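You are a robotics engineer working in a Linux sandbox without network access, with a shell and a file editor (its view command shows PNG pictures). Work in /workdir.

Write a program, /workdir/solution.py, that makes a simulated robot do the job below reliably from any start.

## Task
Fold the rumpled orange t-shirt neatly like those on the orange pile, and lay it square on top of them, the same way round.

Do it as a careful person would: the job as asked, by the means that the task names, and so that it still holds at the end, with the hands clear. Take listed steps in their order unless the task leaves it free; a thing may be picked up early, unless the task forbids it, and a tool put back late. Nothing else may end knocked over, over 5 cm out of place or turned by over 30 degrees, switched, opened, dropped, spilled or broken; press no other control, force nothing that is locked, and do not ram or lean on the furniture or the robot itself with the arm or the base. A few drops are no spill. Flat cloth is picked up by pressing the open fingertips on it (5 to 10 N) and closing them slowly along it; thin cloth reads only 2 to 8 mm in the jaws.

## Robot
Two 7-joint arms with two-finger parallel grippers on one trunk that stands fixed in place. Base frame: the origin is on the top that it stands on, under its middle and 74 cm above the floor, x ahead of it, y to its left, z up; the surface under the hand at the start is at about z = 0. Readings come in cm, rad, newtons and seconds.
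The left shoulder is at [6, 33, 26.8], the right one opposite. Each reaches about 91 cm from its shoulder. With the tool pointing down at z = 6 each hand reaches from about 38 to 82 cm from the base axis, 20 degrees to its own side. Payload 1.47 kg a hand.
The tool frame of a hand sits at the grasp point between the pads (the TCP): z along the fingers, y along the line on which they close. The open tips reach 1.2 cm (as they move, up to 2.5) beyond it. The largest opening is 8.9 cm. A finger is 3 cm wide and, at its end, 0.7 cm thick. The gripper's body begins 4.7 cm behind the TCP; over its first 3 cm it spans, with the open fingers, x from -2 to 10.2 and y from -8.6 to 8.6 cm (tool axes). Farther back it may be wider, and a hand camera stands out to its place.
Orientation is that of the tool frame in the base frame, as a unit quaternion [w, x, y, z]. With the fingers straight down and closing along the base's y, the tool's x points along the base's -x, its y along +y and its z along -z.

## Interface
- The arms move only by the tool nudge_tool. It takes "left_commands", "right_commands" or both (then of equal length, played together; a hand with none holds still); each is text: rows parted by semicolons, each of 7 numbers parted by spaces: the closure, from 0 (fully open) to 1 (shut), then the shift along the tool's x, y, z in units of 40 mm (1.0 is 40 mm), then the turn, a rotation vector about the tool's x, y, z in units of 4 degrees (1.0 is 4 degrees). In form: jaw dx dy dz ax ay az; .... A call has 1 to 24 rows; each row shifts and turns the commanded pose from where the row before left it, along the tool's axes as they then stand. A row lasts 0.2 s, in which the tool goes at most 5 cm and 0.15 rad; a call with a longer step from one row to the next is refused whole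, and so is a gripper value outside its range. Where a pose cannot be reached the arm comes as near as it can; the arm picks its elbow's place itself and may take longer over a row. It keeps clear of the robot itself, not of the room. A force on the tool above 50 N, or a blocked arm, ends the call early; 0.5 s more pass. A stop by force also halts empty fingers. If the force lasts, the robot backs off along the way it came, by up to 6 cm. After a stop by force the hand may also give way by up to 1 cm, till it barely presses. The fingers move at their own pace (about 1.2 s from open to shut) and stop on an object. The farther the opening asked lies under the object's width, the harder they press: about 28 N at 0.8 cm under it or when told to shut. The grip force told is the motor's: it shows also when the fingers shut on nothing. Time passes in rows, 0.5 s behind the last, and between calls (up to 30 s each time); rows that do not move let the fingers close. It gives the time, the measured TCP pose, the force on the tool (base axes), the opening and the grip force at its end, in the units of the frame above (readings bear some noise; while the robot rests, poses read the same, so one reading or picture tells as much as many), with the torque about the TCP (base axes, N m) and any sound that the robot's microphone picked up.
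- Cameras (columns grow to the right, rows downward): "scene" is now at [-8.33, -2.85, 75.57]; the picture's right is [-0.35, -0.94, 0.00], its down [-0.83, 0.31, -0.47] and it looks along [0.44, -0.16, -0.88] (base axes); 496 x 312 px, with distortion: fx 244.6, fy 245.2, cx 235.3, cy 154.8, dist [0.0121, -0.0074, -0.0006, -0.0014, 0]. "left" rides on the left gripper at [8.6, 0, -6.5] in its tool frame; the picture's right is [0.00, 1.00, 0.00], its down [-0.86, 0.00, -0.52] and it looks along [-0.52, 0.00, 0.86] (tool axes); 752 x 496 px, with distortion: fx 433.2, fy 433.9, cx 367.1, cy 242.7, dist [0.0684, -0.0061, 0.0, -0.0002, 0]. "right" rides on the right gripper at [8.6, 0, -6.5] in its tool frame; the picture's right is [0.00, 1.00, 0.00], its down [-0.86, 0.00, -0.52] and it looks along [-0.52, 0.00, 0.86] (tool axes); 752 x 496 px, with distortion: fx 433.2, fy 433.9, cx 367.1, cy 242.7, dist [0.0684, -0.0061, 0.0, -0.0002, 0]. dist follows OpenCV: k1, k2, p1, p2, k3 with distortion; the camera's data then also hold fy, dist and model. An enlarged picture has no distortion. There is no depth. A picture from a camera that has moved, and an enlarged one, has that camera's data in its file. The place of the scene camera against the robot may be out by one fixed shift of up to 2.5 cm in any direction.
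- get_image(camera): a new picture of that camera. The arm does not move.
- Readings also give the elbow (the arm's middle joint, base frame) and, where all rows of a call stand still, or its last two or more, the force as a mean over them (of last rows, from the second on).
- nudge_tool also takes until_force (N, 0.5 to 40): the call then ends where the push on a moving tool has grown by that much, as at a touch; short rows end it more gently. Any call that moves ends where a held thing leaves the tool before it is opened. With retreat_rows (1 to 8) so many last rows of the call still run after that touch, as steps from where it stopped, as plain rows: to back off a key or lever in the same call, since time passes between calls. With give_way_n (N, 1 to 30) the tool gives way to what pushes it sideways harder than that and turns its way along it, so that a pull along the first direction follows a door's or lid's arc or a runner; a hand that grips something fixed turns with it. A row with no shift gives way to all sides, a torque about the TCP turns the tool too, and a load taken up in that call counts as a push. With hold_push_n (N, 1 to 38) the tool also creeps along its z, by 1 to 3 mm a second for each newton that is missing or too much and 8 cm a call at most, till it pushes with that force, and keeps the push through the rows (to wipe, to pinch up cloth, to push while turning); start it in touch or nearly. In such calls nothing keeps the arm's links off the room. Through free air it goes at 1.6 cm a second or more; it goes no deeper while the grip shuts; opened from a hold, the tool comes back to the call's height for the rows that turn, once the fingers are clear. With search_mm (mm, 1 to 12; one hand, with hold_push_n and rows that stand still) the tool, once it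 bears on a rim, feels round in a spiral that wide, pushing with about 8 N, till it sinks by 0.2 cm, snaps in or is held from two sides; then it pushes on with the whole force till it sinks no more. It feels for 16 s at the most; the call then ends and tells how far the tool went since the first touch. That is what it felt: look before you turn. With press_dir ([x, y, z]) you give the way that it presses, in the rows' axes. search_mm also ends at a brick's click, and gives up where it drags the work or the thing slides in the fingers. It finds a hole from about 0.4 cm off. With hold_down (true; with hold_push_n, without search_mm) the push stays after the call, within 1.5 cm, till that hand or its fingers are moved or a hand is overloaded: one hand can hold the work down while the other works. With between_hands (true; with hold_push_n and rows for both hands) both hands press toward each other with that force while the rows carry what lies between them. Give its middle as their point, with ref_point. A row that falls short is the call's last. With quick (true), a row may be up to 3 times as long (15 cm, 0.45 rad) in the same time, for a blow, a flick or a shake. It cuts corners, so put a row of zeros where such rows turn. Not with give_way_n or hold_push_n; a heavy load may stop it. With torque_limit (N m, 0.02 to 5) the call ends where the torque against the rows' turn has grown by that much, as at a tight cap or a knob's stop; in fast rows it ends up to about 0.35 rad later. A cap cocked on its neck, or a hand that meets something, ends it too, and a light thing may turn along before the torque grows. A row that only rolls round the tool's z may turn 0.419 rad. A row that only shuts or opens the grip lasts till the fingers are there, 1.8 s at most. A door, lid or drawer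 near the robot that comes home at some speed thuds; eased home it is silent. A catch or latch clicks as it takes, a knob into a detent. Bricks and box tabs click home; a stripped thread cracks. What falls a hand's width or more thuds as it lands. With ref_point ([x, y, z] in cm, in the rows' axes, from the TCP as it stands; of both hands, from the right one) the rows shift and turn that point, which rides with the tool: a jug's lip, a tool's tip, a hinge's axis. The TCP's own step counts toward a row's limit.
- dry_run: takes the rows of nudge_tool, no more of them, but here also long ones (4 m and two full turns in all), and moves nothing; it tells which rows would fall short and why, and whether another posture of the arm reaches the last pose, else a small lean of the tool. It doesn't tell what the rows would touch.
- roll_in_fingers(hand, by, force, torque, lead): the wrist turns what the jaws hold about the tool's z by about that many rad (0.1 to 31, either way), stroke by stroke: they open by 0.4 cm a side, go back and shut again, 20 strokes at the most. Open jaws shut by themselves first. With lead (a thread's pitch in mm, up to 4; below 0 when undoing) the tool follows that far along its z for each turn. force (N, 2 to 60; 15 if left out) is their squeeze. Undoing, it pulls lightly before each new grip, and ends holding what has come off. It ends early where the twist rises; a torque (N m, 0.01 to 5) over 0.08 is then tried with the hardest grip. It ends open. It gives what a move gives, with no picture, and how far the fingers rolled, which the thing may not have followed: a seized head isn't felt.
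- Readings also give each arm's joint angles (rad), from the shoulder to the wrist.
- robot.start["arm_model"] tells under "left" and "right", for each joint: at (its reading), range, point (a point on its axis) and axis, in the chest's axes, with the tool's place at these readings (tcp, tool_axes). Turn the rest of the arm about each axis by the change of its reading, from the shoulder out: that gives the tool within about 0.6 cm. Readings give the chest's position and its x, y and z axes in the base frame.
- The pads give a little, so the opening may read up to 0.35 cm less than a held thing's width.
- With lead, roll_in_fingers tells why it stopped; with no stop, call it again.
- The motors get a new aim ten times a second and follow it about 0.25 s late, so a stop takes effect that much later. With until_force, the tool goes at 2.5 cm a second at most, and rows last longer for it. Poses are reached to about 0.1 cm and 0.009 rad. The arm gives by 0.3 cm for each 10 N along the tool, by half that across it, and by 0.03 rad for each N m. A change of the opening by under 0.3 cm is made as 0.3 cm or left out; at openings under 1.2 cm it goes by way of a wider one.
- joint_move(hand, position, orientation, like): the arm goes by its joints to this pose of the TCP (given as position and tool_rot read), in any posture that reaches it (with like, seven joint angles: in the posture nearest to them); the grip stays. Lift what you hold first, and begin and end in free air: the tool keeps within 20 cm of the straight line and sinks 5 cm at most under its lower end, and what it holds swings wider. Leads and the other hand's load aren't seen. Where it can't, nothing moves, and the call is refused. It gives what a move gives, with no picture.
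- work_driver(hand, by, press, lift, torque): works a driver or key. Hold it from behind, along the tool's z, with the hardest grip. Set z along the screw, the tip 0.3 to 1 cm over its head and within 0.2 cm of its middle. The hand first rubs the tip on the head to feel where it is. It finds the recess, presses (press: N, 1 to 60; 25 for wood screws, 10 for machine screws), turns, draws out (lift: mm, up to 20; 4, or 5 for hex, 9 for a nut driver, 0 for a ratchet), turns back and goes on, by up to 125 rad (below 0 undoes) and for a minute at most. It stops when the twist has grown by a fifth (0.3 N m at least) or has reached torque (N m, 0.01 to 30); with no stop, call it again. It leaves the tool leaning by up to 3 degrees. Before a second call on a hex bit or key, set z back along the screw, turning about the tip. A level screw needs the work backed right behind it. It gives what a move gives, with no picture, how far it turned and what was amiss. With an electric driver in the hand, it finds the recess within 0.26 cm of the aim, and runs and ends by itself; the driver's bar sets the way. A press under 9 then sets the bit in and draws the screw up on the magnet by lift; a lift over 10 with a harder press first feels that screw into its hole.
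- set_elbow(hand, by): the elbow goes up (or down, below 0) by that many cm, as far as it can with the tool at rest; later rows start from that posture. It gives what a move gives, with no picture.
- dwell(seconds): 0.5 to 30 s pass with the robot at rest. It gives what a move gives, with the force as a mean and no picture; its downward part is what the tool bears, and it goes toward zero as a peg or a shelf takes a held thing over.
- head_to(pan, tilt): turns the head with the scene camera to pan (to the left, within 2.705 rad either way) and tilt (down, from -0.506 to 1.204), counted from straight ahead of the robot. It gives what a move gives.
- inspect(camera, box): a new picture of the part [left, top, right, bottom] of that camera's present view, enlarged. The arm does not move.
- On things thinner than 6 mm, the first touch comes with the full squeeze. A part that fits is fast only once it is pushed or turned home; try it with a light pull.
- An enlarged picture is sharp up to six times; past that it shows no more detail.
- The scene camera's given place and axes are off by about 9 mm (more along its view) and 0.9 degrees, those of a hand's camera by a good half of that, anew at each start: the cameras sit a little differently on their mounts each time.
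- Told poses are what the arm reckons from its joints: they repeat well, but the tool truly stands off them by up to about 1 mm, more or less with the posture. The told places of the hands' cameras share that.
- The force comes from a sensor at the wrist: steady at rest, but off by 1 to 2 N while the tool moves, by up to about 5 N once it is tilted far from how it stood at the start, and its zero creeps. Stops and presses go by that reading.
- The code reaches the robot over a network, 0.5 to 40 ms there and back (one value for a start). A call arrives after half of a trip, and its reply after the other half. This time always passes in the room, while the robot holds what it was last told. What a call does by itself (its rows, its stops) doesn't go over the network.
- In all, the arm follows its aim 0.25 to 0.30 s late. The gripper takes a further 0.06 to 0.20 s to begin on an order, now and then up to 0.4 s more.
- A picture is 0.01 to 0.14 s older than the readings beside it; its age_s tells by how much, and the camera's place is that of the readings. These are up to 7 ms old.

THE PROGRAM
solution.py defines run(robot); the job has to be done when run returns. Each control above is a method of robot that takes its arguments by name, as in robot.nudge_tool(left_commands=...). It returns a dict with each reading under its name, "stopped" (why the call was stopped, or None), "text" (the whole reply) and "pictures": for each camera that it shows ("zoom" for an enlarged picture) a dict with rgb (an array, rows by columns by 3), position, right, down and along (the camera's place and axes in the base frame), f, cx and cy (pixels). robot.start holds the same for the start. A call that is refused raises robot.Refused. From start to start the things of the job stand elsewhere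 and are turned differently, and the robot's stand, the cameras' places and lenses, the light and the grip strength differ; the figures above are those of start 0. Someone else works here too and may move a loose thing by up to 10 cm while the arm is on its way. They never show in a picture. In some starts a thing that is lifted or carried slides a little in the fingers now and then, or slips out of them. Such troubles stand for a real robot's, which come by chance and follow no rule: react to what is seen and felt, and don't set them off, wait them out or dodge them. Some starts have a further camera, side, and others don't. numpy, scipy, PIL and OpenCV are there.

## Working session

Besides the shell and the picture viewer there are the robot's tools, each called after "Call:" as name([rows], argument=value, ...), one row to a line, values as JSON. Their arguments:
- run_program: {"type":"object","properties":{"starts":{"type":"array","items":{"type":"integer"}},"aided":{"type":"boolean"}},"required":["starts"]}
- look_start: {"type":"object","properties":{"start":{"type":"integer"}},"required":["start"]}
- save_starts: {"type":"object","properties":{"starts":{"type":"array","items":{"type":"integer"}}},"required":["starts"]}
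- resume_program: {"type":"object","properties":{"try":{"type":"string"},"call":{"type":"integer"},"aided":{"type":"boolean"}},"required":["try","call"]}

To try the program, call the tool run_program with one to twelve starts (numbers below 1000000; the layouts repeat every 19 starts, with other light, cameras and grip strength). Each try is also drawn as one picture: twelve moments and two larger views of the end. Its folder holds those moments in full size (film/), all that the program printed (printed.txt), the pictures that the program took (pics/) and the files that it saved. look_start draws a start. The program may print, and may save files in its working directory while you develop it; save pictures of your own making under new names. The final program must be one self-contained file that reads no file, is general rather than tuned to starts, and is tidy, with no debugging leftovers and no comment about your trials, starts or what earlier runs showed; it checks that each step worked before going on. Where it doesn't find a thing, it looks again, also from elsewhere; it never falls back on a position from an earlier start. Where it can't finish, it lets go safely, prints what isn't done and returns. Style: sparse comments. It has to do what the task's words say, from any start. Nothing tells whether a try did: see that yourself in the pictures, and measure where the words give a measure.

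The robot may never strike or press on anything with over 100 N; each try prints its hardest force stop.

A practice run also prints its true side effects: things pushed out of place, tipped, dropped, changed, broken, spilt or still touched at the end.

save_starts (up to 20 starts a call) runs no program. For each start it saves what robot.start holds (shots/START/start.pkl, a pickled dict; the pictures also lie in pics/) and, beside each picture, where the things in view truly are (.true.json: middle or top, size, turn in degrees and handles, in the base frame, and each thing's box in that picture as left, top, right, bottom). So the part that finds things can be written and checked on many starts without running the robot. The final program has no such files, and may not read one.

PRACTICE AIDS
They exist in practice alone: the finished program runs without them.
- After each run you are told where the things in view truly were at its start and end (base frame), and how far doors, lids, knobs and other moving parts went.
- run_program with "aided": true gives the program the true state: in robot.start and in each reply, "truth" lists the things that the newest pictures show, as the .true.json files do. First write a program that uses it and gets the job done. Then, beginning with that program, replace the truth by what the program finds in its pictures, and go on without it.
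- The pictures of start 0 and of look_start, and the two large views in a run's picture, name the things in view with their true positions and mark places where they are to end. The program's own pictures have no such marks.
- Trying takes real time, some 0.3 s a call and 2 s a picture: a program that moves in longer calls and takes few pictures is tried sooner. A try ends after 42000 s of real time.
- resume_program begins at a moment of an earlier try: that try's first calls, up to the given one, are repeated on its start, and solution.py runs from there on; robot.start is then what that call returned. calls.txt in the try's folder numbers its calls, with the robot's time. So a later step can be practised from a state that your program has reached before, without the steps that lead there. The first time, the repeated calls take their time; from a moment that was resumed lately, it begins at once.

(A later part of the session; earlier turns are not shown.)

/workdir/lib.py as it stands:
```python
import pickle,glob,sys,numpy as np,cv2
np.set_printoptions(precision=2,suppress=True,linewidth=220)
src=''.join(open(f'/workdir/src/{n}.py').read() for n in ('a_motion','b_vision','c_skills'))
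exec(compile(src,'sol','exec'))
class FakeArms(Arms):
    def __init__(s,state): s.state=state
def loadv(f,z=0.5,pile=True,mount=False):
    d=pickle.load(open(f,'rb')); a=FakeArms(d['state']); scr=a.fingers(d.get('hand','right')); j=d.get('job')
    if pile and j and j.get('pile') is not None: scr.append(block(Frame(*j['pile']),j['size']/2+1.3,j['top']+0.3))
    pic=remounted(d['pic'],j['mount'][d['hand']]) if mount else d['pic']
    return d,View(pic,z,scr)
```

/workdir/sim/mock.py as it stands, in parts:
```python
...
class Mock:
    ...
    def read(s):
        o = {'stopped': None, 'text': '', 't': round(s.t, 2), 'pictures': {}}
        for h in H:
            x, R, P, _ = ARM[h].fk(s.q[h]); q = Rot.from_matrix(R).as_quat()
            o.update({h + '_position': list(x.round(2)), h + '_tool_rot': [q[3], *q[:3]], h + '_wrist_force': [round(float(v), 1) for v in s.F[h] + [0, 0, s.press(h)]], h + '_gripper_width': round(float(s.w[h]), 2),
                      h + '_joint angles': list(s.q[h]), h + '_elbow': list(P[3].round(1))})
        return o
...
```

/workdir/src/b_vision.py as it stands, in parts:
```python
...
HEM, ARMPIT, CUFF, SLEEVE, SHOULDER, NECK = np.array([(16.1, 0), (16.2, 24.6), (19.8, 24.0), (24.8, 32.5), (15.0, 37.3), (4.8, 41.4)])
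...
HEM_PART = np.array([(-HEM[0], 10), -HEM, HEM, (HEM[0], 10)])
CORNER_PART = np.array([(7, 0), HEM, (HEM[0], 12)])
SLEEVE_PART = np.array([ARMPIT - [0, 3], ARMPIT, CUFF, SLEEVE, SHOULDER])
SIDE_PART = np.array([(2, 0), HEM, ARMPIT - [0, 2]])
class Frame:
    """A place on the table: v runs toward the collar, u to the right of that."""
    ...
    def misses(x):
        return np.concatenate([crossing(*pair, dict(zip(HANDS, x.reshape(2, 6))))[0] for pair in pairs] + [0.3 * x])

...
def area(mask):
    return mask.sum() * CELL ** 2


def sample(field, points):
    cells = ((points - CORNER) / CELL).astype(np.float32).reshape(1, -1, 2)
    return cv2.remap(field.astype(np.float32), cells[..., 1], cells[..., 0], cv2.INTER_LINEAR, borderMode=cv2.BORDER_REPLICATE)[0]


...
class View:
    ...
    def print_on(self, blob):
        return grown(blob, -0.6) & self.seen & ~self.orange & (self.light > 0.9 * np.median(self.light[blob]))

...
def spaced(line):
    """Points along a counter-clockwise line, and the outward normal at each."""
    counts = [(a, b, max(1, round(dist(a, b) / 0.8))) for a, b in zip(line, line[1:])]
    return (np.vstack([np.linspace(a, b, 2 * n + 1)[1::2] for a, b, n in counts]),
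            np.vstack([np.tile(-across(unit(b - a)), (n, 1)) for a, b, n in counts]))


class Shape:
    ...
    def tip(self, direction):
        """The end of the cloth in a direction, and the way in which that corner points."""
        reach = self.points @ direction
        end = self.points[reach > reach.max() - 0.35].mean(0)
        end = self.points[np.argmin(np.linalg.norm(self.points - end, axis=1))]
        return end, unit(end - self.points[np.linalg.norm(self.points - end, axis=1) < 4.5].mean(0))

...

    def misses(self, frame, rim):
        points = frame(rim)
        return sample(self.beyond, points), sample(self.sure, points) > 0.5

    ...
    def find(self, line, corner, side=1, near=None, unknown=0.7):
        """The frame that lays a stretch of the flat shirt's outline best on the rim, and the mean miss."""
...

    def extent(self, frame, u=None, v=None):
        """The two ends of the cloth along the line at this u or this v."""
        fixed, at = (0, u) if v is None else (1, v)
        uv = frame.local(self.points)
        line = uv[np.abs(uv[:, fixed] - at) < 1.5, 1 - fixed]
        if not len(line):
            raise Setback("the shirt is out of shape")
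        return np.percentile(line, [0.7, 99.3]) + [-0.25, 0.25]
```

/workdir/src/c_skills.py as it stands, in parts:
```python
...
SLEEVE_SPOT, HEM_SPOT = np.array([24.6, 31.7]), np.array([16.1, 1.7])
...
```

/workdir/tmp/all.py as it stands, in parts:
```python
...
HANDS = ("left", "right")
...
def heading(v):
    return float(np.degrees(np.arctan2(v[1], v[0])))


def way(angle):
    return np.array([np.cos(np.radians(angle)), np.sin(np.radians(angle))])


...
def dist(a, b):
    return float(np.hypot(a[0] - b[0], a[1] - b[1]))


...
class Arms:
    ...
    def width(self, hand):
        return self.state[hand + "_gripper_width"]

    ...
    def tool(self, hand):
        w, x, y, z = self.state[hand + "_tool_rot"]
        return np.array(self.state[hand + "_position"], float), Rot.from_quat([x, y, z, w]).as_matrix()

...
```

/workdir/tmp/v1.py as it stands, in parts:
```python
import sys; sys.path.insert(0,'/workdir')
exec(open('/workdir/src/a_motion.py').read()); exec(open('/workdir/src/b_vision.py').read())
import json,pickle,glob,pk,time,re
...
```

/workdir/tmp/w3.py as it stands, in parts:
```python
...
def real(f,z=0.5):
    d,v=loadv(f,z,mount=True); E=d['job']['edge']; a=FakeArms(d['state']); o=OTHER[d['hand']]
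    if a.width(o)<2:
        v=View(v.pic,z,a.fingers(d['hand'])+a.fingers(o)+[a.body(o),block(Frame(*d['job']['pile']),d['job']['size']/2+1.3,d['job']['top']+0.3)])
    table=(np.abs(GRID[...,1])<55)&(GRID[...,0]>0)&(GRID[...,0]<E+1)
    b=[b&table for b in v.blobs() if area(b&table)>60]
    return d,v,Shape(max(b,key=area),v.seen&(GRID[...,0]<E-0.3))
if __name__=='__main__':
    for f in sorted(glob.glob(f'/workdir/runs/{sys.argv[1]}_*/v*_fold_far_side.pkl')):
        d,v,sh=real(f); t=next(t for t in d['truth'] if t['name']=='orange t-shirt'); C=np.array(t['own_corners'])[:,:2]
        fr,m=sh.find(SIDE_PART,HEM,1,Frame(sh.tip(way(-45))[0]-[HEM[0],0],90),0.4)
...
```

```bash
cd /workdir; cp -r src tmp/src_v3; python3 - <<'E'
import re
p='src/b_vision.py'; s=open(p).read()
a=s.index("    def misses(self, frame, rim):"); b=s.index("    def extent(self, frame")
s=s[:a]+'''    def find(self, line, corner, toward, angle):
        """Lays a stretch of the flat shirt's outline on the rim, its `corner` near the cloth's end `toward` a heading.

        Returns the shirt's frame, whose angle is about the one given, and the mean miss."""
        rim, normals = spaced(line)

        def frame(x):
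            return Frame(x[:2] - Frame((0, 0), x[2])(corner), x[2])

        def gaps(x):
            return sample(self.beyond, frame(x)(rim)) * (sample(self.sure, frame(x)(rim)) > 0.5)

        def slopes(x):
            return np.transpose([(gaps(x + d) - gaps(x - d)) / (2 * d.max()) for d in np.diag([0.2, 0.2, 0.8])])

        def miss(x):
            facing = sample(self.beyond, frame(x)(rim - 0.8 * normals)) < gaps(x) - 0.45
            return np.where(sample(self.sure, frame(x)(rim)) > 0.5, np.where(facing, np.minimum(np.abs(gaps(x)), 1.5), 1.5), 0.4).mean()

        start, play = np.r_[self.tip(way(toward))[0], angle], np.array([4, 4, 42])
        best = min((least_squares(gaps, start + [0, 0, turn], slopes, (start - play, start + play), loss="cauchy", f_scale=0.4, x_scale=[1, 1, 3], max_nfev=25).x
                    for turn in (-30, -15, 0, 15, 30)), key=miss)
        return frame(best), miss(best)

'''+s[b:]
open(p,'w').write(s)
E
cat > tmp/w5.py <<'E'
from w3 import *
from multiprocessing import Pool
def one(f):
    try: d,v,sh=real(f)
    except Exception as e: return None
    t=next((t for t in d['truth'] or [] if t['name']=='orange t-shirt'),None)
    if not t: return None
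    C=np.array(t['own_corners']); a=FakeArms(d['state'])
    held=[h for h in HANDS if a.width(h)<2]
    T,out=sh.tip(way(0))
    ds=[dist(T,c) for c in C]; k=int(np.argmin(ds)); name='%-10s'%f.split('runs/')[1].replace('_start','/').split('_')[0][1:]
    if held:
        P=a.tool(held[0])[0]; dd=np.linalg.norm(C-P,axis=1); hk='%s:%s%.0f'%(held[0][0],'HHSS'[int(np.argmin(dd))],dd.min())
        short=np.array([CUFF+(ARMPIT-CUFF)*0.55,CUFF,SLEEVE,SHOULDER]); M=np.array([-1,1])
        F,m=sh.find(SLEEVE_PART,SLEEVE,-15,30); F2,m2=sh.find(short,SLEEVE,-15,30); F3,m3=sh.find(short[::-1]*M,SLEEVE*M,15,-30)
        return name+' %-6s T%s %s%.0f dy%3.0f| full %.2f %3.0f short %.2f %3.0f mirror %.2f %3.0f hem %.2f'%(hk,T.round().astype(int),'HHSS'[k],ds[k],T[1]-P[1],m,F.angle,m2,F2.angle,m3,F3.angle,sh.find(HEM_PART,HEM,50,180)[1])
    F,m=sh.find(SLEEVE_PART,SLEEVE,0,90); G,m2=sh.find(CORNER_PART,HEM,-60,90); H,m3=sh.find(SIDE_PART,HEM,-60,90)
    return name+' free len %.0f sleeve %.2f %3.0f e%.0f corner %.2f %3.0f e%.0f side %.2f apart %.1f print %.0f'%(np.ptp(sh.points[:,1]),m,F.angle,min(dist(F(SLEEVE),c) for c in C[2:]),m2,G.angle,min(dist(G(HEM),c) for c in C[:2]),m3,dist(F(SLEEVE_SPOT),G(HEM_SPOT)),area(v.print_on(sh.cloth)))
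if __name__=='__main__':
    fs=[f for r in sys.argv[1:] for f in sorted(glob.glob(f'/workdir/runs/{r}/v*_fold_*_side.pkl'))]
    with Pool(2) as p: L=[l for l in p.map(one,fs) if l]
    print('\n'.join(sorted(L,key=lambda l:('free' in l,l))))
E
cd tmp; time python3 w5.py '012_*'
```

```text
12/0/v047  r:S3   T[ 45 -27] H1 dy 20| full 0.73  60 short 0.49  54 mirror 0.65 -72 hem 0.62
12/0/v074  r:H3   T[ 47 -19] S0 dy 14| full 0.24  52 short 0.23  52 mirror 0.93 -72 hem 0.94
12/0/v162  r:H6   T[ 38 -24] H4 dy  9| full 0.74  69 short 0.55  65 mirror 0.37 -44 hem 0.99
12/0/v194  r:H4   T[ 47 -21] S0 dy 11| full 0.17  43 short 0.17  43 mirror 1.08 -72 hem 0.82
12/0/v240  r:H4   T[ 37 -31] H5 dy -1| full 0.48  47 short 0.27  45 mirror 0.56 -72 hem 0.68
12/0/v269  r:H6   T[ 38 -25] H7 dy  8| full 0.56  54 short 0.35  53 mirror 0.31 -45 hem 0.61
12/0/v300  r:H6   T[ 36 -23] H6 dy 11| full 0.65  63 short 0.41  58 mirror 1.03 -18 hem 0.53
12/0/v331  r:H5   T[ 38 -26] H7 dy  8| full 0.53  60 short 0.28  58 mirror 0.82 -72 hem 0.61
12/0/v362  r:H7   T[ 37 -20] H8 dy 13| full 0.59  72 short 0.35  72 mirror 0.32 -72 hem 0.93
12/0/v393  r:H7   T[ 39 -24] H8 dy 10| full 0.57  64 short 0.40  63 mirror 0.65 -72 hem 0.62
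12/14/v051 r:S20  T[ 31 -32] S1 dy  0| full 0.50  64 short 0.36  63 mirror 0.50 -25 hem 0.60
12/14/v081 r:S3   T[ 33 -14] S0 dy 19| full 0.99  72 short 0.88  72 mirror 0.30 -20 hem 0.73
12/14/v113 r:S2   T[42 -5] S1 dy 29| full 1.08  11 short 0.93  18 mirror 0.23 -39 hem 0.70
12/14/v144 r:S2   T[ 30 -12] H1 dy 22| full 0.82  23 short 0.78  23 mirror 0.27 -26 hem 0.67
12/14/v174 r:H4   T[ 37 -33] S2 dy-10| full 0.33  38 short 0.28  38 mirror 0.39 -15 hem 0.71
12/14/v204 r:S3   T[40 -4] S1 dy 30| full 0.98  18 short 0.84  20 mirror 0.24 -36 hem 0.74
12/14/v235 r:S2   T[ 38 -18] H7 dy 15| full 0.94  34 short 0.85  33 mirror 0.33 -19 hem 0.70
12/14/v267 r:S20  T[ 35 -20] S1 dy 12| full 0.65  72 short 0.43  72 mirror 0.26 -68 hem 0.80
12/14/v300 r:S2   T[37 -6] S6 dy 29| full 0.94  20 short 0.83  20 mirror 0.35 -28 hem 0.65
12/14/v334 r:S6   T[38 -7] S0 dy 23| full 1.07  72 short 0.98  72 mirror 0.30 -48 hem 0.82
12/14/v365 r:S2   T[ 46 -29] H2 dy  5| full 0.52  34 short 0.30  33 mirror 0.32 -22 hem 0.55
12/14/v394 r:H2   T[ 39 -23] H1 dy  9| full 0.56  66 short 0.36  65 mirror 0.63 -72 hem 0.88
12/17/v041 r:S3   T[ 40 -19] H1 dy 13| full 0.56  64 short 0.35  63 mirror 0.65 -72 hem 0.66
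12/17/v064 r:H1   T[ 43 -28] S0 dy  9| full 0.20  36 short 0.23  34 mirror 0.83 -13 hem 0.68
12/2/v052  r:S3   T[ 45 -26] H2 dy  4| full 0.59  39 short 0.38  37 mirror 0.61 -26 hem 0.16
12/2/v083  r:H2   T[ 42 -21] S0 dy 12| full 0.23  46 short 0.23  46 mirror 1.05  -9 hem 0.89
12/2/v116  r:S2   T[44 -4] S6 dy 30| full 0.90  23 short 0.76  22 mirror 0.26 -25 hem 0.72
12/2/v131  r:S2   T[ 48 -24] H3 dy  9| full 0.59  36 short 0.38  34 mirror 0.30 -22 hem 0.16
12/2/v160  r:H3   T[ 40 -20] S0 dy 14| full 0.25  45 short 0.24  45 mirror 1.00 -13 hem 0.72
12/2/v192  r:S2   T[42 -6] S7 dy 28| full 0.94  22 short 0.79  21 mirror 0.31 -19 hem 0.77
12/2/v224  r:S7   T[ 40 -10] S0 dy 24| full 1.06  72 short 0.95  72 mirror 0.34 -52 hem 0.82
12/2/v255  r:S2   T[49 -1] S0 dy 30| full 1.03   7 short 0.82  19 mirror 0.19 -36 hem 0.64
12/2/v272  r:S2   T[ 48 -26] H3 dy  7| full 0.52  33 short 0.31  32 mirror 0.41 -24 hem 0.19
12/2/v302  r:H1   T[ 39 -21] S3 dy 13| full 0.69  55 short 0.60  53 mirror 0.89 -71 hem 0.58
12/2/v334  r:S5   T[ 44 -27] H2 dy  6| full 0.53  35 short 0.32  34 mirror 0.29 -22 hem 0.17
12/2/v362  r:H2   T[ 37 -15] H0 dy 18| full 0.77  72 short 0.60  67 mirror 0.66 -67 hem 0.81
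12/7/v051  r:S3   T[ 39 -16] H1 dy 14| full 0.56  71 short 0.35  69 mirror 0.47 -72 hem 0.65
12/7/v079  r:H2   T[ 46 -23] S0 dy 11| full 0.24  39 short 0.22  40 mirror 0.86 -16 hem 0.64
12/7/v125  r:S7   T[ 37 -10] H2 dy 22| full 0.82  72 short 0.66  72 mirror 0.37 -62 hem 0.37
12/7/v159  r:H2   T[ 46 -23] S1 dy 11| full 0.23  38 short 0.23  40 mirror 0.87 -15 hem 0.63
12/9/v051  r:S3   T[ 38 -15] H0 dy 15| full 1.00  72 short 0.88  72 mirror 0.27 -22 hem 0.64
12/9/v082  r:H2   T[ 44 -25] S0 dy  9| full 0.23  36 short 0.27  34 mirror 0.80 -18 hem 0.63
12/0/v024  free len 26 sleeve 0.86  79 e15 corner 0.43  57 e9 side 0.71 apart 16.4 print 0
12/0/v091  free len 43 sleeve 0.33  73 e2 corner 0.14  56 e3 side 0.28 apart 33.9 print 58
12/0/v108  free len 43 sleeve 0.25  82 e2 corner 0.19  90 e1 side 0.23 apart 30.0 print 0
12/0/v125  free len 43 sleeve 0.70  48 e34 corner 0.15  96 e4 side 0.17 apart 1.4 print 0
12/0/v134  free len 43 sleeve 0.71  48 e34 corner 0.15  96 e4 side 0.16 apart 1.3 print 0
12/0/v213  free len 37 sleeve 0.24  71 e2 corner 0.49  93 e5 side 0.72 apart 19.9 print 8
12/0/v215  free len 37 sleeve 0.24  71 e2 corner 0.49  92 e5 side 0.74 apart 20.0 print 8
12/14/v023 free len 24 sleeve 0.88  68 e11 corner 0.46  69 e9 side 0.70 apart 12.2 print 0
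12/17/v023 free len 26 sleeve 0.88  55 e12 corner 0.42  57 e9 side 0.70 apart 13.3 print 0
12/17/v076 free len 42 sleeve 0.24  81 e1 corner 0.13  65 e1 side 0.25 apart 33.5 print 6
12/17/v078 free len 42 sleeve 0.25  81 e1 corner 0.08  65 e1 side 0.23 apart 33.5 print 6
12/17/v089 free len 44 sleeve 0.23  86 e1 corner 0.15  85 e1 side 0.11 apart 32.7 print 0
12/2/v024  free len 23 sleeve 0.86  74 e12 corner 0.42  77 e9 side 0.69 apart 13.4 print 0
12/7/v024  free len 27 sleeve 0.85  77 e15 corner 0.35  48 e9 side 0.74 apart 17.0 print 0
12/7/v096  free len 42 sleeve 0.21  85 e2 corner 0.13  76 e1 side 0.17 apart 32.7 print 59
12/7/v176  free len 42 sleeve 0.25  78 e1 corner 0.11  74 e2 side 0.16 apart 31.2 print 61
12/7/v194  free len 44 sleeve 0.18  85 e1 corner 0.11  89 e1 side 0.10 apart 32.1 print 0
12/9/v023  free len 22 sleeve 0.88  87 e12 corner 0.45  89 e9 side 0.71 apart 13.2 print 0
12/9/v101  free len 42 sleeve 0.23  76 e1 corner 0.14  62 e0 side 0.18 apart 33.5 print 13
12/9/v103  free len 42 sleeve 0.23  76 e1 corner 0.13  61 e0 side 0.18 apart 33.5 print 13
12/9/v120  free len 44 sleeve 0.26  87 e1 corner 0.12  89 e0 side 0.08 apart 32.6 print 0
real	0m11.542s
user	0m21.693s
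sys	0m0.590s
```

```bash
cd /workdir; ls; wc -l src/*; cat mk.sh; cat src/a_motion.py
```

```text
__pycache__
cal.py
cr.py
gr.py
kin.py
lg.py
lib.py
lq.py
mk.sh
mock0.py
mont.py
ov.py
pics
pk.py
rec.py
runs
sh.py
shots
sim
solution.py
src
start0
tmp
  210 src/a_motion.py
  267 src/b_vision.py
   92 src/base0.py
  128 src/base1.py
  153 src/base2.py
  519 src/c_skills.py
   67 src/dev.py
   20 src/e1.py
   36 src/e2.py
   11 src/e3.py
   19 src/e4.py
  144 src/e5.py
  212 src/e6.py
   47 src/reh.py
 1925 total
#!/bin/bash
# mk.sh [dev]
cd /workdir; cat src/a_motion.py src/b_vision.py src/c_skills.py > solution.py
[ "$1" = dev ] && cat src/dev.py >> solution.py
python3 -m py_compile solution.py && wc -l solution.py
"""Spread a rumpled t-shirt, fold it like those on the pile and lay it on them. Lengths in cm, angles in degrees."""
from itertools import combinations

import cv2
import numpy as np
from scipy.optimize import least_squares
from scipy.spatial.transform import Rotation as Rot

HANDS = ("left", "right")
OTHER = {"left": "right", "right": "left"}
SIGN = {"left": 1, "right": -1}
BASE = {"left": np.array([6.0, 33.0]), "right": np.array([6.0, -33.0])}
USUAL_BEARING = {"left": 25, "right": 5}
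DOWN = np.diag([-1.0, 1.0, -1.0])
SPAN = 8.88
TIP = 2.43
LEANS = np.arange(-60, 80, 0.25)


class Setback(Exception):
    """A step did not work; the job goes on from a fresh look."""


class Missed(Setback):
    """A pinch took no cloth; the shirt lies as before."""


class Lost(Setback):
    """The shirt has to be looked for on the pile."""


class GiveUp(Exception):
    """The job cannot be finished."""


def unit(v):
    v = np.asarray(v, float)
    return v / (np.linalg.norm(v) + 1e-9)


def heading(v):
    return float(np.degrees(np.arctan2(v[1], v[0])))


def way(angle):
    return np.array([np.cos(np.radians(angle)), np.sin(np.radians(angle))])


def across(v):
    return np.array([-v[1], v[0]])


def wrap(angle):
    return (angle + 180) % 360 - 180


def dist(a, b):
    return float(np.hypot(a[0] - b[0], a[1] - b[1]))


def pose(xy, z, yaw, lean=(0, 0), gap=SPAN):
    """Place of the shut fingertips, yaw (180: camera ahead), lean of the fingers toward x and y, opening."""
    return np.array([xy[0], xy[1], z, yaw, lean[0], lean[1], gap], float)


def change(p, xy=None, z=None, yaw=None, lean=None, gap=None):
    p = p.copy()
    for part, value in ((slice(0, 2), xy), (2, z), (3, yaw), (slice(4, 6), lean), (6, gap)):
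        if value is not None:
            p[part] = value
    return p


def leaning(lean):
    return Rot.from_rotvec([lean[1], -lean[0], 0], degrees=True)


def axes(p):
    return (leaning(p[4:6]) * Rot.from_euler("z", p[3], degrees=True)).as_matrix() @ DOWN


def bearing(hand, xy):
    return heading(np.asarray(xy[:2]) - BASE[hand])


def in_reach(hand, p):
    """The pose with its lean changed as little as the arm's reach demands."""
    out = unit(p[:2] - BASE[hand])
    s, c = np.sin(np.radians(LEANS)), np.cos(np.radians(LEANS))
    far, high = dist(p, BASE[hand]) - 29.3 * s - 7.6 * c, p[2] + 29.3 * c - 7.6 * s - 26.8
    miss = np.maximum(np.hypot(far, high) - 62.0, 0) + np.maximum(15.8 - far, 0)
    want = p[4:6] @ out
    best = LEANS[np.argmin(miss * 100 + np.abs(LEANS - want))]
    return change(p, lean=p[4:6] + out * (best - want))


def resting(p, height):
    """The pose lowered till its lower fingertip is at this height."""
    R = axes(p)
    back = TIP - np.interp(p[6], [0, 2.7, 4.5, 6.5, SPAN], [2.43, 2.5, 2.36, 2.0, 1.22])
    return change(p, z=height + back * R[2, 2] + abs(R[2, 1]) * (p[6] / 2 + 0.6) + abs(R[2, 0]))


class Arms:
    def __init__(self, robot):
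        self.robot = robot
        self.state = dict(robot.start)
        self.at = {h: self.measured(h, SPAN if self.width(h) > 2.2 else 0) for h in HANDS}

    def __getitem__(self, hand):
        return self.at[hand]

    def width(self, hand):
        return self.state[hand + "_gripper_width"]

    def force(self, hand):
        return np.array(self.state[hand + "_wrist_force"], float)

    def holds(self, hand):
        return bool(self.at[hand][6] == 0 and 0.08 < self.width(hand) < 2.2)

    def tool(self, hand):
        w, x, y, z = self.state[hand + "_tool_rot"]
        return np.array(self.state[hand + "_position"], float), Rot.from_quat([x, y, z, w]).as_matrix()

    def measured(self, hand, gap, near=None):
        tcp, R = self.tool(hand)
        tip = tcp + TIP * R[:, 2]
        lean = unit(R[:2, 2]) * np.degrees(np.arccos(np.clip(-R[2, 2], -1, 1)))
        yaw = heading(-leaning(lean).inv().apply(R[:, 0]))
        if near is None:
            near = bearing(hand, tip) + 180 + SIGN[hand] * np.degrees(self.state[hand + "_joint angles"][6])
        return pose(tip, tip[2], near + wrap(yaw - near), lean, gap)

    def rows(self, hand, poses):
        tcp, R = self.tool(hand)
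        rows = []
        for p in poses:
            S = axes(p)
            goal = p[:3] - TIP * S[:, 2]
            row = np.clip(1 - p[6] / SPAN, 0, 1), *(R.T @ (goal - tcp) / 4), *(Rot.from_matrix(R.T @ S).as_rotvec(degrees=True) / 4)
            rows.append(" ".join("%.4f" % v for v in row))
            tcp, R = goal, S
        return "; ".join(rows)

    def plan(self, goals, step, turn):
        """One pose a row, from where the hands are through their goals, leg by leg together."""
        now = {h: self.at[h] for h in goals}
        paths = {h: [] for h in goals}
        for leg in range(max(map(len, goals.values()))):
            then = {h: in_reach(h, g[min(leg, len(g) - 1)]) for h, g in goals.items()}
            fine, cost = {}, np.zeros(12)
            for h in goals:
                fine[h] = np.array([now[h]] + [in_reach(h, p) for p in np.linspace(now[h], then[h], 13)[1:]])
                R = Rot.from_matrix([axes(p) for p in fine[h]])
                shifts = np.linalg.norm(np.diff(fine[h][:, :3] - R.apply([0, 0, TIP]), axis=0), axis=1)
                cost = np.max([cost, shifts / step, (R[:-1].inv() * R[1:]).magnitude() / turn], axis=0)
            total = np.r_[0, np.cumsum(cost + 1e-4)]
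            marks = np.linspace(0, total[-1], int(np.ceil(total[-1])) + 1)[1:]
            for h in goals:
                paths[h] += list(np.stack([np.interp(marks, total, column) for column in fine[h].T], 1))
            now = then
        return paths

    def go(self, goals, step=4.6, **options):
        """Moves through the poses given for each hand, `step` cm a row. Returns why it was stopped, if it was."""
        goals = {h: g if isinstance(g, list) else [g] for h, g in goals.items()}
        quick = step > 4.8
        if quick:
            options["quick"] = True
        paths = self.plan(goals, step, 0.3 if quick else 0.138)
        while True:
            left = len(next(iter(paths.values())))
            size = -(-left // -(-left // 24))
            commands = {h + "_commands": self.rows(h, path[:size]) for h, path in paths.items()}
            self.state.update(self.robot.nudge_tool(**commands, **options))
            for h, path in paths.items():
                self.at[h] = self.measured(h, path[size - 1][6], path[size - 1][3])
            if self.state["stopped"] or size == left:
                return self.state["stopped"]
            paths = self.plan({h: path[size:] for h, path in paths.items()}, *((14, 0.43) if quick else (4.95, 0.148)))

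    def picture(self, hand):
        self.state.update(self.robot.get_image(camera=hand))
        return self.state["pictures"][hand]

    def fingers(self, hand):
        tcp, R = self.tool(hand)
        half = self.width(hand) / 2
        tip = 1.6 if half > 4 else 2.8
        shape = np.array([(x, y, z) for x in (-1.8, 1.8) for y, z in ((half - 0.3, tip), (half + 1.2, tip), (half - 0.3, -4), (half + 2.6, -4))])
        return [tcp + shape * [1, side, 1] @ R.T for side in (1, -1)]

    def body(self, hand):
        tcp, R = self.tool(hand)
        return tcp + np.array([(x, y, z) for x in (-5, 11.5) for y in (-5.5, 5.5) for z in (-4.5, -26)]) @ R.T

    def centre_elbow(self, hand):
        """Takes out the sideways drift of the elbow; the hand must be in free air."""
        tcp, R = self.tool(hand)
        inward = -SIGN[hand] * bearing(hand, tcp - 27 * R[:, 2])
        twist = (inward - USUAL_BEARING[hand]) / 2
        if abs(np.degrees(self.state[hand + "_joint angles"][2]) - twist) < 16:
            return
        like = np.radians([inward - twist, -20, twist, 100, 0, 85, inward + SIGN[hand] * (self.at[hand][3] - 180)])
        try:
            self.state.update(self.robot.joint_move(hand=hand, position=tcp.tolist(), orientation=list(self.state[hand + "_tool_rot"]), like=like.tolist()))
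        except self.robot.Refused:
            self.state.update(self.robot.set_elbow(hand=hand, by=15))
        self.at[hand] = self.measured(hand, self.at[hand][6], self.at[hand][3])
```

```bash
cd /workdir; cat src/b_vision.py
```

```text
CELL = 0.2
CORNER = np.array([-2.0, -66.0])
GRID = CORNER + CELL * np.indices((390, 640)).transpose(1, 2, 0)

# Half of the flat shirt's outline, across and up from the middle of its hem.
HEM, ARMPIT, CUFF, SLEEVE, SHOULDER, NECK = np.array([(16.1, 0), (16.2, 24.6), (19.8, 24.0), (24.8, 32.5), (15.0, 37.3), (4.8, 41.4)])
CHEST = np.array([0, 29.0])
HEM_PART = np.array([(-HEM[0], 10), -HEM, HEM, (HEM[0], 10)])
CORNER_PART = np.array([(7, 0), HEM, (HEM[0], 12)])
SLEEVE_PART = np.array([ARMPIT - [0, 3], ARMPIT, CUFF, SLEEVE, SHOULDER])
SIDE_PART = np.array([(2, 0), HEM, ARMPIT - [0, 2]])


class Frame:
    """A place on the table: v runs toward the collar, u to the right of that."""

    def __init__(self, origin, angle):
        self.origin, self.angle = np.array(origin, float), wrap(angle)
        self.up, self.side = way(angle), way(angle - 90)

    def __call__(self, uv):
        return self.origin + np.asarray(uv, float) @ [self.side, self.up]

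    def local(self, xy):
        return (np.asarray(xy) - self.origin) @ np.transpose([self.side, self.up])


def project(pic, points):
    q = (points - pic["position"]) @ np.transpose([pic["right"], pic["down"], pic["along"]])
    depth = np.maximum(q[..., 2], 0.5)
    x, y = np.clip(q[..., 0] / depth, -1.5, 1.5), np.clip(q[..., 1] / depth, -1.5, 1.5)
    k1, k2, p1, p2, k3 = pic.get("dist", np.zeros(5))
    r2 = x * x + y * y
    radial = 1 + r2 * (k1 + r2 * (k2 + r2 * k3))
    u = pic["f"] * (x * radial + 2 * p1 * x * y + p2 * (r2 + 2 * x * x)) + pic["cx"]
    v = pic.get("fy", pic["f"]) * (y * radial + p1 * (r2 + 2 * y * y) + 2 * p2 * x * y) + pic["cy"]
    return np.stack([u, v], -1)


def remounted(pic, error):
    """The picture with its camera shifted and turned in its own axes."""
    R = np.array([pic["right"], pic["down"], pic["along"]])
    right, down, along = Rot.from_rotvec(error[3:], degrees=True).as_matrix() @ R
    return {**pic, "position": pic["position"] + error[:3] @ R, "right": right, "down": down, "along": along}


def features(pic):
    """The sight lines of a picture's features in the camera's axes, and what the features look like."""
    points, looks = cv2.SIFT_create(1500, contrastThreshold=0.02).detectAndCompute(cv2.cvtColor(pic["rgb"], cv2.COLOR_RGB2GRAY), None)
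    if len(points) < 2:
        return None, None
    lens = np.array([[pic["f"], 0, pic["cx"]], [0, pic.get("fy", pic["f"]), pic["cy"]], [0, 0, 1]])
    flat = cv2.undistortPoints(np.array([[p.pt] for p in points]), lens, np.array(pic.get("dist", np.zeros(5)), float))[:, 0]
    return np.c_[flat, np.ones(len(flat))], looks


def crossing(first, second, errors):
    """By how many pixels pairs of sight lines miss each other, and how far away. Each side is (hand, picture, lines)."""
    origins, ways = [], []
    for hand, pic, lines in (first, second):
        pic = remounted(pic, errors[hand])
        lines = lines @ [pic["right"], pic["down"], pic["along"]]
        origins.append(pic["position"])
        ways.append(lines / np.linalg.norm(lines, axis=1, keepdims=True))
    base, normal = origins[1] - origins[0], np.cross(*ways)
    size = np.linalg.norm(normal, axis=1) + 1e-9
    ranges = [(np.cross(base, w) * normal).sum(1) / size ** 2 for w in ways]
    return normal @ base / size / np.hypot(*ranges) * pic["f"], np.minimum(*ranges)


def mounting_errors(shots):
    """How each hand's camera sits off its told place, from what several (hand, picture) shots have in common."""
    errors = {h: np.zeros(6) for h in HANDS}
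    seen = [(hand, pic, *features(pic)) for hand, pic in shots]
    pairs = []
    for a, b in combinations([s for s in seen if s[2] is not None], 2):
        matches = [(m.queryIdx, m.trainIdx) for m, rival in cv2.BFMatcher().knnMatch(a[3], b[3], k=2) if m.distance < 0.75 * rival.distance]
        if len(matches) > 4 and np.linalg.norm(a[1]["position"] - b[1]["position"]) > 4:
            i, j = np.transpose(matches)
            miss, far = crossing((*a[:2], a[2][i]), (*b[:2], b[2][j]), errors)
            good = (np.abs(miss) < 14) & (far > 20) & (far < 250)
            if good.sum() > 4:
                pairs.append(((*a[:2], a[2][i[good]]), (*b[:2], b[2][j[good]])))

    def misses(x):
        return np.concatenate([crossing(*pair, dict(zip(HANDS, x.reshape(2, 6))))[0] for pair in pairs] + [0.3 * x])

    return dict(zip(HANDS, least_squares(misses, np.zeros(12), loss="cauchy", f_scale=0.5).x.reshape(2, 6)))


def level_of(pics, middle):
    """The height at which two pictures agree best on the patch around a place."""
    patch = middle + np.mgrid[-7:7:0.15, -7:7:0.15].T

    def agreement(z):
        points = np.dstack([patch, np.full(patch.shape[:2], z)])
        looks = [cv2.remap(p["rgb"][..., 2].astype(np.float32), project(p, points).astype(np.float32), None, cv2.INTER_LINEAR) for p in pics]
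        return np.nan_to_num(np.corrcoef(looks[0].ravel(), looks[1].ravel())[0, 1])

    best, level = max((agreement(z), z) for z in np.arange(1, 16, 0.1))
    return level if best > 0.6 else None


def disc(radius):
    return cv2.getStructuringElement(cv2.MORPH_ELLIPSE, (2 * round(radius / CELL) + 1,) * 2)


def grown(mask, radius):
    return (cv2.dilate if radius > 0 else cv2.erode)(mask.astype(np.uint8), disc(abs(radius))) > 0


def area(mask):
    return mask.sum() * CELL ** 2


def sample(field, points):
    cells = ((points - CORNER) / CELL).astype(np.float32).reshape(1, -1, 2)
    return cv2.remap(field.astype(np.float32), cells[..., 1], cells[..., 0], cv2.INTER_LINEAR, borderMode=cv2.BORDER_REPLICATE)[0]


def block(frame, half, top):
    return np.array([[*frame(half * [u, v]), z] for u in (-1, 1) for v in (-1, 1) for z in (0, top)])


class View:
    """A picture redrawn as a map of the level z; `screens` are convex bodies that hide what is behind them."""

    def __init__(self, pic, z=0.5, screens=()):
        self.pic, self.z = pic, z
        pixels = project(pic, np.dstack([GRID, np.full(GRID.shape[:2], z)])).astype(np.float32)
        clear = np.pad(np.ones(np.subtract(pic["rgb"].shape[:2], 4), np.uint8), 2)
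        for body in screens:
            cv2.fillConvexPoly(clear, cv2.convexHull(project(pic, body).astype(np.int32)), 0)
        self.seen = cv2.remap(clear, pixels, None, cv2.INTER_NEAREST) > 0
        rgb = cv2.remap(cv2.GaussianBlur(pic["rgb"].astype(np.float32), (0, 0), 0.7), pixels, None, cv2.INTER_LINEAR) + 1
        plain = self.seen & (np.ptp(rgb, axis=2) < 0.3 * rgb.max(2)) & (rgb.max(2) > 50)
        if plain.any():
            grey = np.median(rgb[plain], axis=0)
            rgb *= grey.mean() / grey
        self.light = rgb.mean(2)
        red, green, blue = rgb.transpose(2, 0, 1)
        orange = self.seen & (red - blue > 0.36 * red + 3) & (red > 1.15 * green) & (green > 0.9 * blue)
        self.orange = grown(grown(orange, -0.4), 0.4)

    def blobs(self, gap=0.4):
        """The patches of orange cloth, print included, largest first."""
        closed = grown(grown(self.orange, gap), -gap).astype(np.uint8)
        rims = sorted(cv2.findContours(closed, cv2.RETR_EXTERNAL, cv2.CHAIN_APPROX_NONE)[0], key=cv2.contourArea, reverse=True)
        return [cv2.fillPoly(np.zeros_like(closed), [rim], 1) > 0 for rim in rims if cv2.contourArea(rim) * CELL ** 2 > 25]

    def print_on(self, blob):
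        return grown(blob, -0.6) & self.seen & ~self.orange & (self.light > 0.9 * np.median(self.light[blob]))

    def folded_shirt(self):
        """The most rectangular patch with a print on it."""
        found = [b for b in self.blobs() if area(b) > 200 and area(self.print_on(b)) > 15 and rectangle(b)[2] > 0.78]
        return max(found, key=lambda b: rectangle(b)[2], default=None)

    def shows_print(self, place):
        spot = self.seen & (np.linalg.norm(GRID - place, axis=2) < 5.5)
        return any(area(spot & self.print_on(blob)) > 5 for blob in self.blobs(3))

    def table_edge(self):
        """How far ahead the smooth top gives way to the floor."""
        light = cv2.GaussianBlur(np.log(self.light), (0, 0), 2, sigmaY=0.7)
        rough = np.abs(light - cv2.GaussianBlur(light, (1, 9), 0))
        bare = grown(self.seen, -1.4) & ~grown(self.orange, 3) & (np.abs(GRID[..., 1] + 5) < 38)
        rows = np.array([np.log(np.median(r[b]) + 1e-4) if b.sum() > 50 else np.nan for r, b in zip(rough, bare)])
        steps = np.array([rows[i:i + 15].mean() - rows[i - 15:i].mean() if GRID[i, 0, 0] > 35 else 0 for i in range(len(rows) - 15)])
        best = np.argmax(np.nan_to_num(steps))
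        return float(GRID[best, 0, 0] + 1.2) if steps[best] > 0.5 else None


def rectangle(blob):
    """The middle and heading of the long axis, the size, and how well the patch fills it."""
    middle, size, angle = cv2.minAreaRect(GRID[blob].astype(np.float32))
    frame = Frame(middle, angle if size[0] > size[1] else angle + 90)
    return frame, np.sort(size), area(blob) / np.prod(np.add(size, CELL))


def collar_first(view, blob, frame, size):
    """The frame turned toward the end of a folded shirt that shows the collar's seams."""
    seams = np.hypot(*np.gradient(cv2.GaussianBlur(np.log(view.light), (0, 0), 0.8)))
    u, v = frame.local(GRID).transpose(2, 0, 1)
    cloth = grown(blob, -1.0) & ~grown(view.print_on(blob), 1.0) & (np.abs(u) < 0.3 * size[0])
    ends = [np.mean(seams[cloth & (sign * v > 0.25 * size[1])]) for sign in (1, -1)]
    return Frame(frame.origin, frame.angle + 180 * (ends[1] > ends[0]))


def locate(mask, points, angle):
    """The frame, turned little from this angle, that lays the (u, v) points best on the mask, and the share that hit it."""
    field, fits = cv2.GaussianBlur(mask.astype(np.float32), (0, 0), 1), []
    for turned in angle + np.arange(-30, 31, 1.5):
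        stencil = np.zeros((161, 161), np.float32)
        np.add.at(stencil, tuple((Frame((0, 0), turned)(points) / CELL + 80).round().astype(int).clip(0, 160).T), 1 / len(points))
        hits = cv2.filter2D(field, -1, stencil, borderType=cv2.BORDER_CONSTANT)
        fits.append((hits.max(), turned, np.unravel_index(hits.argmax(), hits.shape)))
    share, turned, cell = max(fits)
    return Frame(GRID[cell], turned), share


def spaced(line):
    """Points along a counter-clockwise line, and the outward normal at each."""
    counts = [(a, b, max(1, round(dist(a, b) / 0.8))) for a, b in zip(line, line[1:])]
    return (np.vstack([np.linspace(a, b, 2 * n + 1)[1::2] for a, b, n in counts]),
            np.vstack([np.tile(-across(unit(b - a)), (n, 1)) for a, b, n in counts]))


class Shape:
    """The shirt's patch on the table, of which only the `known` part shows."""

    def __init__(self, cloth, known):
        self.cloth, self.known, self.points = cloth, known, GRID[cloth]
        inside = cv2.distanceTransform((cloth | ~known).astype(np.uint8), cv2.DIST_L2, 5)
        outside = cv2.distanceTransform((~cloth).astype(np.uint8), cv2.DIST_L2, 5)
        self.beyond = (outside - inside + np.where(cloth, 0.5, -0.5)) * CELL
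        self.sure = grown(known, -0.6).astype(np.float32)

    def tip(self, direction):
        """The end of the cloth in a direction, and the way in which that corner points."""
        reach = self.points @ direction
        end = self.points[reach > reach.max() - 0.35].mean(0)
        end = self.points[np.argmin(np.linalg.norm(self.points - end, axis=1))]
        return end, unit(end - self.points[np.linalg.norm(self.points - end, axis=1) < 4.5].mean(0))

    def tips(self):
        """The corners that stick out in plain view, the farthest from the middle first."""
        middle, found = self.points.mean(0), []
        for end, outward in sorted((self.tip(way(a)) for a in range(0, 360, 15)), key=lambda t: 0.1 * t[0][0] - dist(t[0], middle)):
            if sample(self.sure, end + outward)[0] > 0.5 and all(dist(end, t[0]) > 6 for t in found):
                found.append((end, outward))
        return found

    def find(self, line, corner, toward, angle):
        """Lays a stretch of the flat shirt's outline on the rim, its `corner` near the cloth's end `toward` a heading.

        Returns the shirt's frame, whose angle is about the one given, and the mean miss."""
        rim, normals = spaced(line)

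        def frame(x):
            return Frame(x[:2] - Frame((0, 0), x[2])(corner), x[2])

        def gaps(x):
            return sample(self.beyond, frame(x)(rim)) * (sample(self.sure, frame(x)(rim)) > 0.5)

        def slopes(x):
            return np.transpose([(gaps(x + d) - gaps(x - d)) / (2 * d.max()) for d in np.diag([0.2, 0.2, 0.8])])

        def miss(x):
            facing = sample(self.beyond, frame(x)(rim - 0.8 * normals)) < gaps(x) - 0.45
            return np.where(sample(self.sure, frame(x)(rim)) > 0.5, np.where(facing, np.minimum(np.abs(gaps(x)), 1.5), 1.5), 0.4).mean()

        start, play = np.r_[self.tip(way(toward))[0], angle], np.array([4, 4, 42])
        best = min((least_squares(gaps, start + [0, 0, turn], slopes, (start - play, start + play), loss="cauchy", f_scale=0.4, x_scale=[1, 1, 3], max_nfev=25).x
                    for turn in (-30, -15, 0, 15, 30)), key=miss)
        return frame(best), miss(best)

    def extent(self, frame, u=None, v=None):
        """The two ends of the cloth along the line at this u or this v."""
        fixed, at = (0, u) if v is None else (1, v)
        uv = frame.local(self.points)
        line = uv[np.abs(uv[:, fixed] - at) < 1.5, 1 - fixed]
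        if not len(line):
            raise Setback("the shirt is out of shape")
        return np.percentile(line, [0.7, 99.3]) + [-0.25, 0.25]
```

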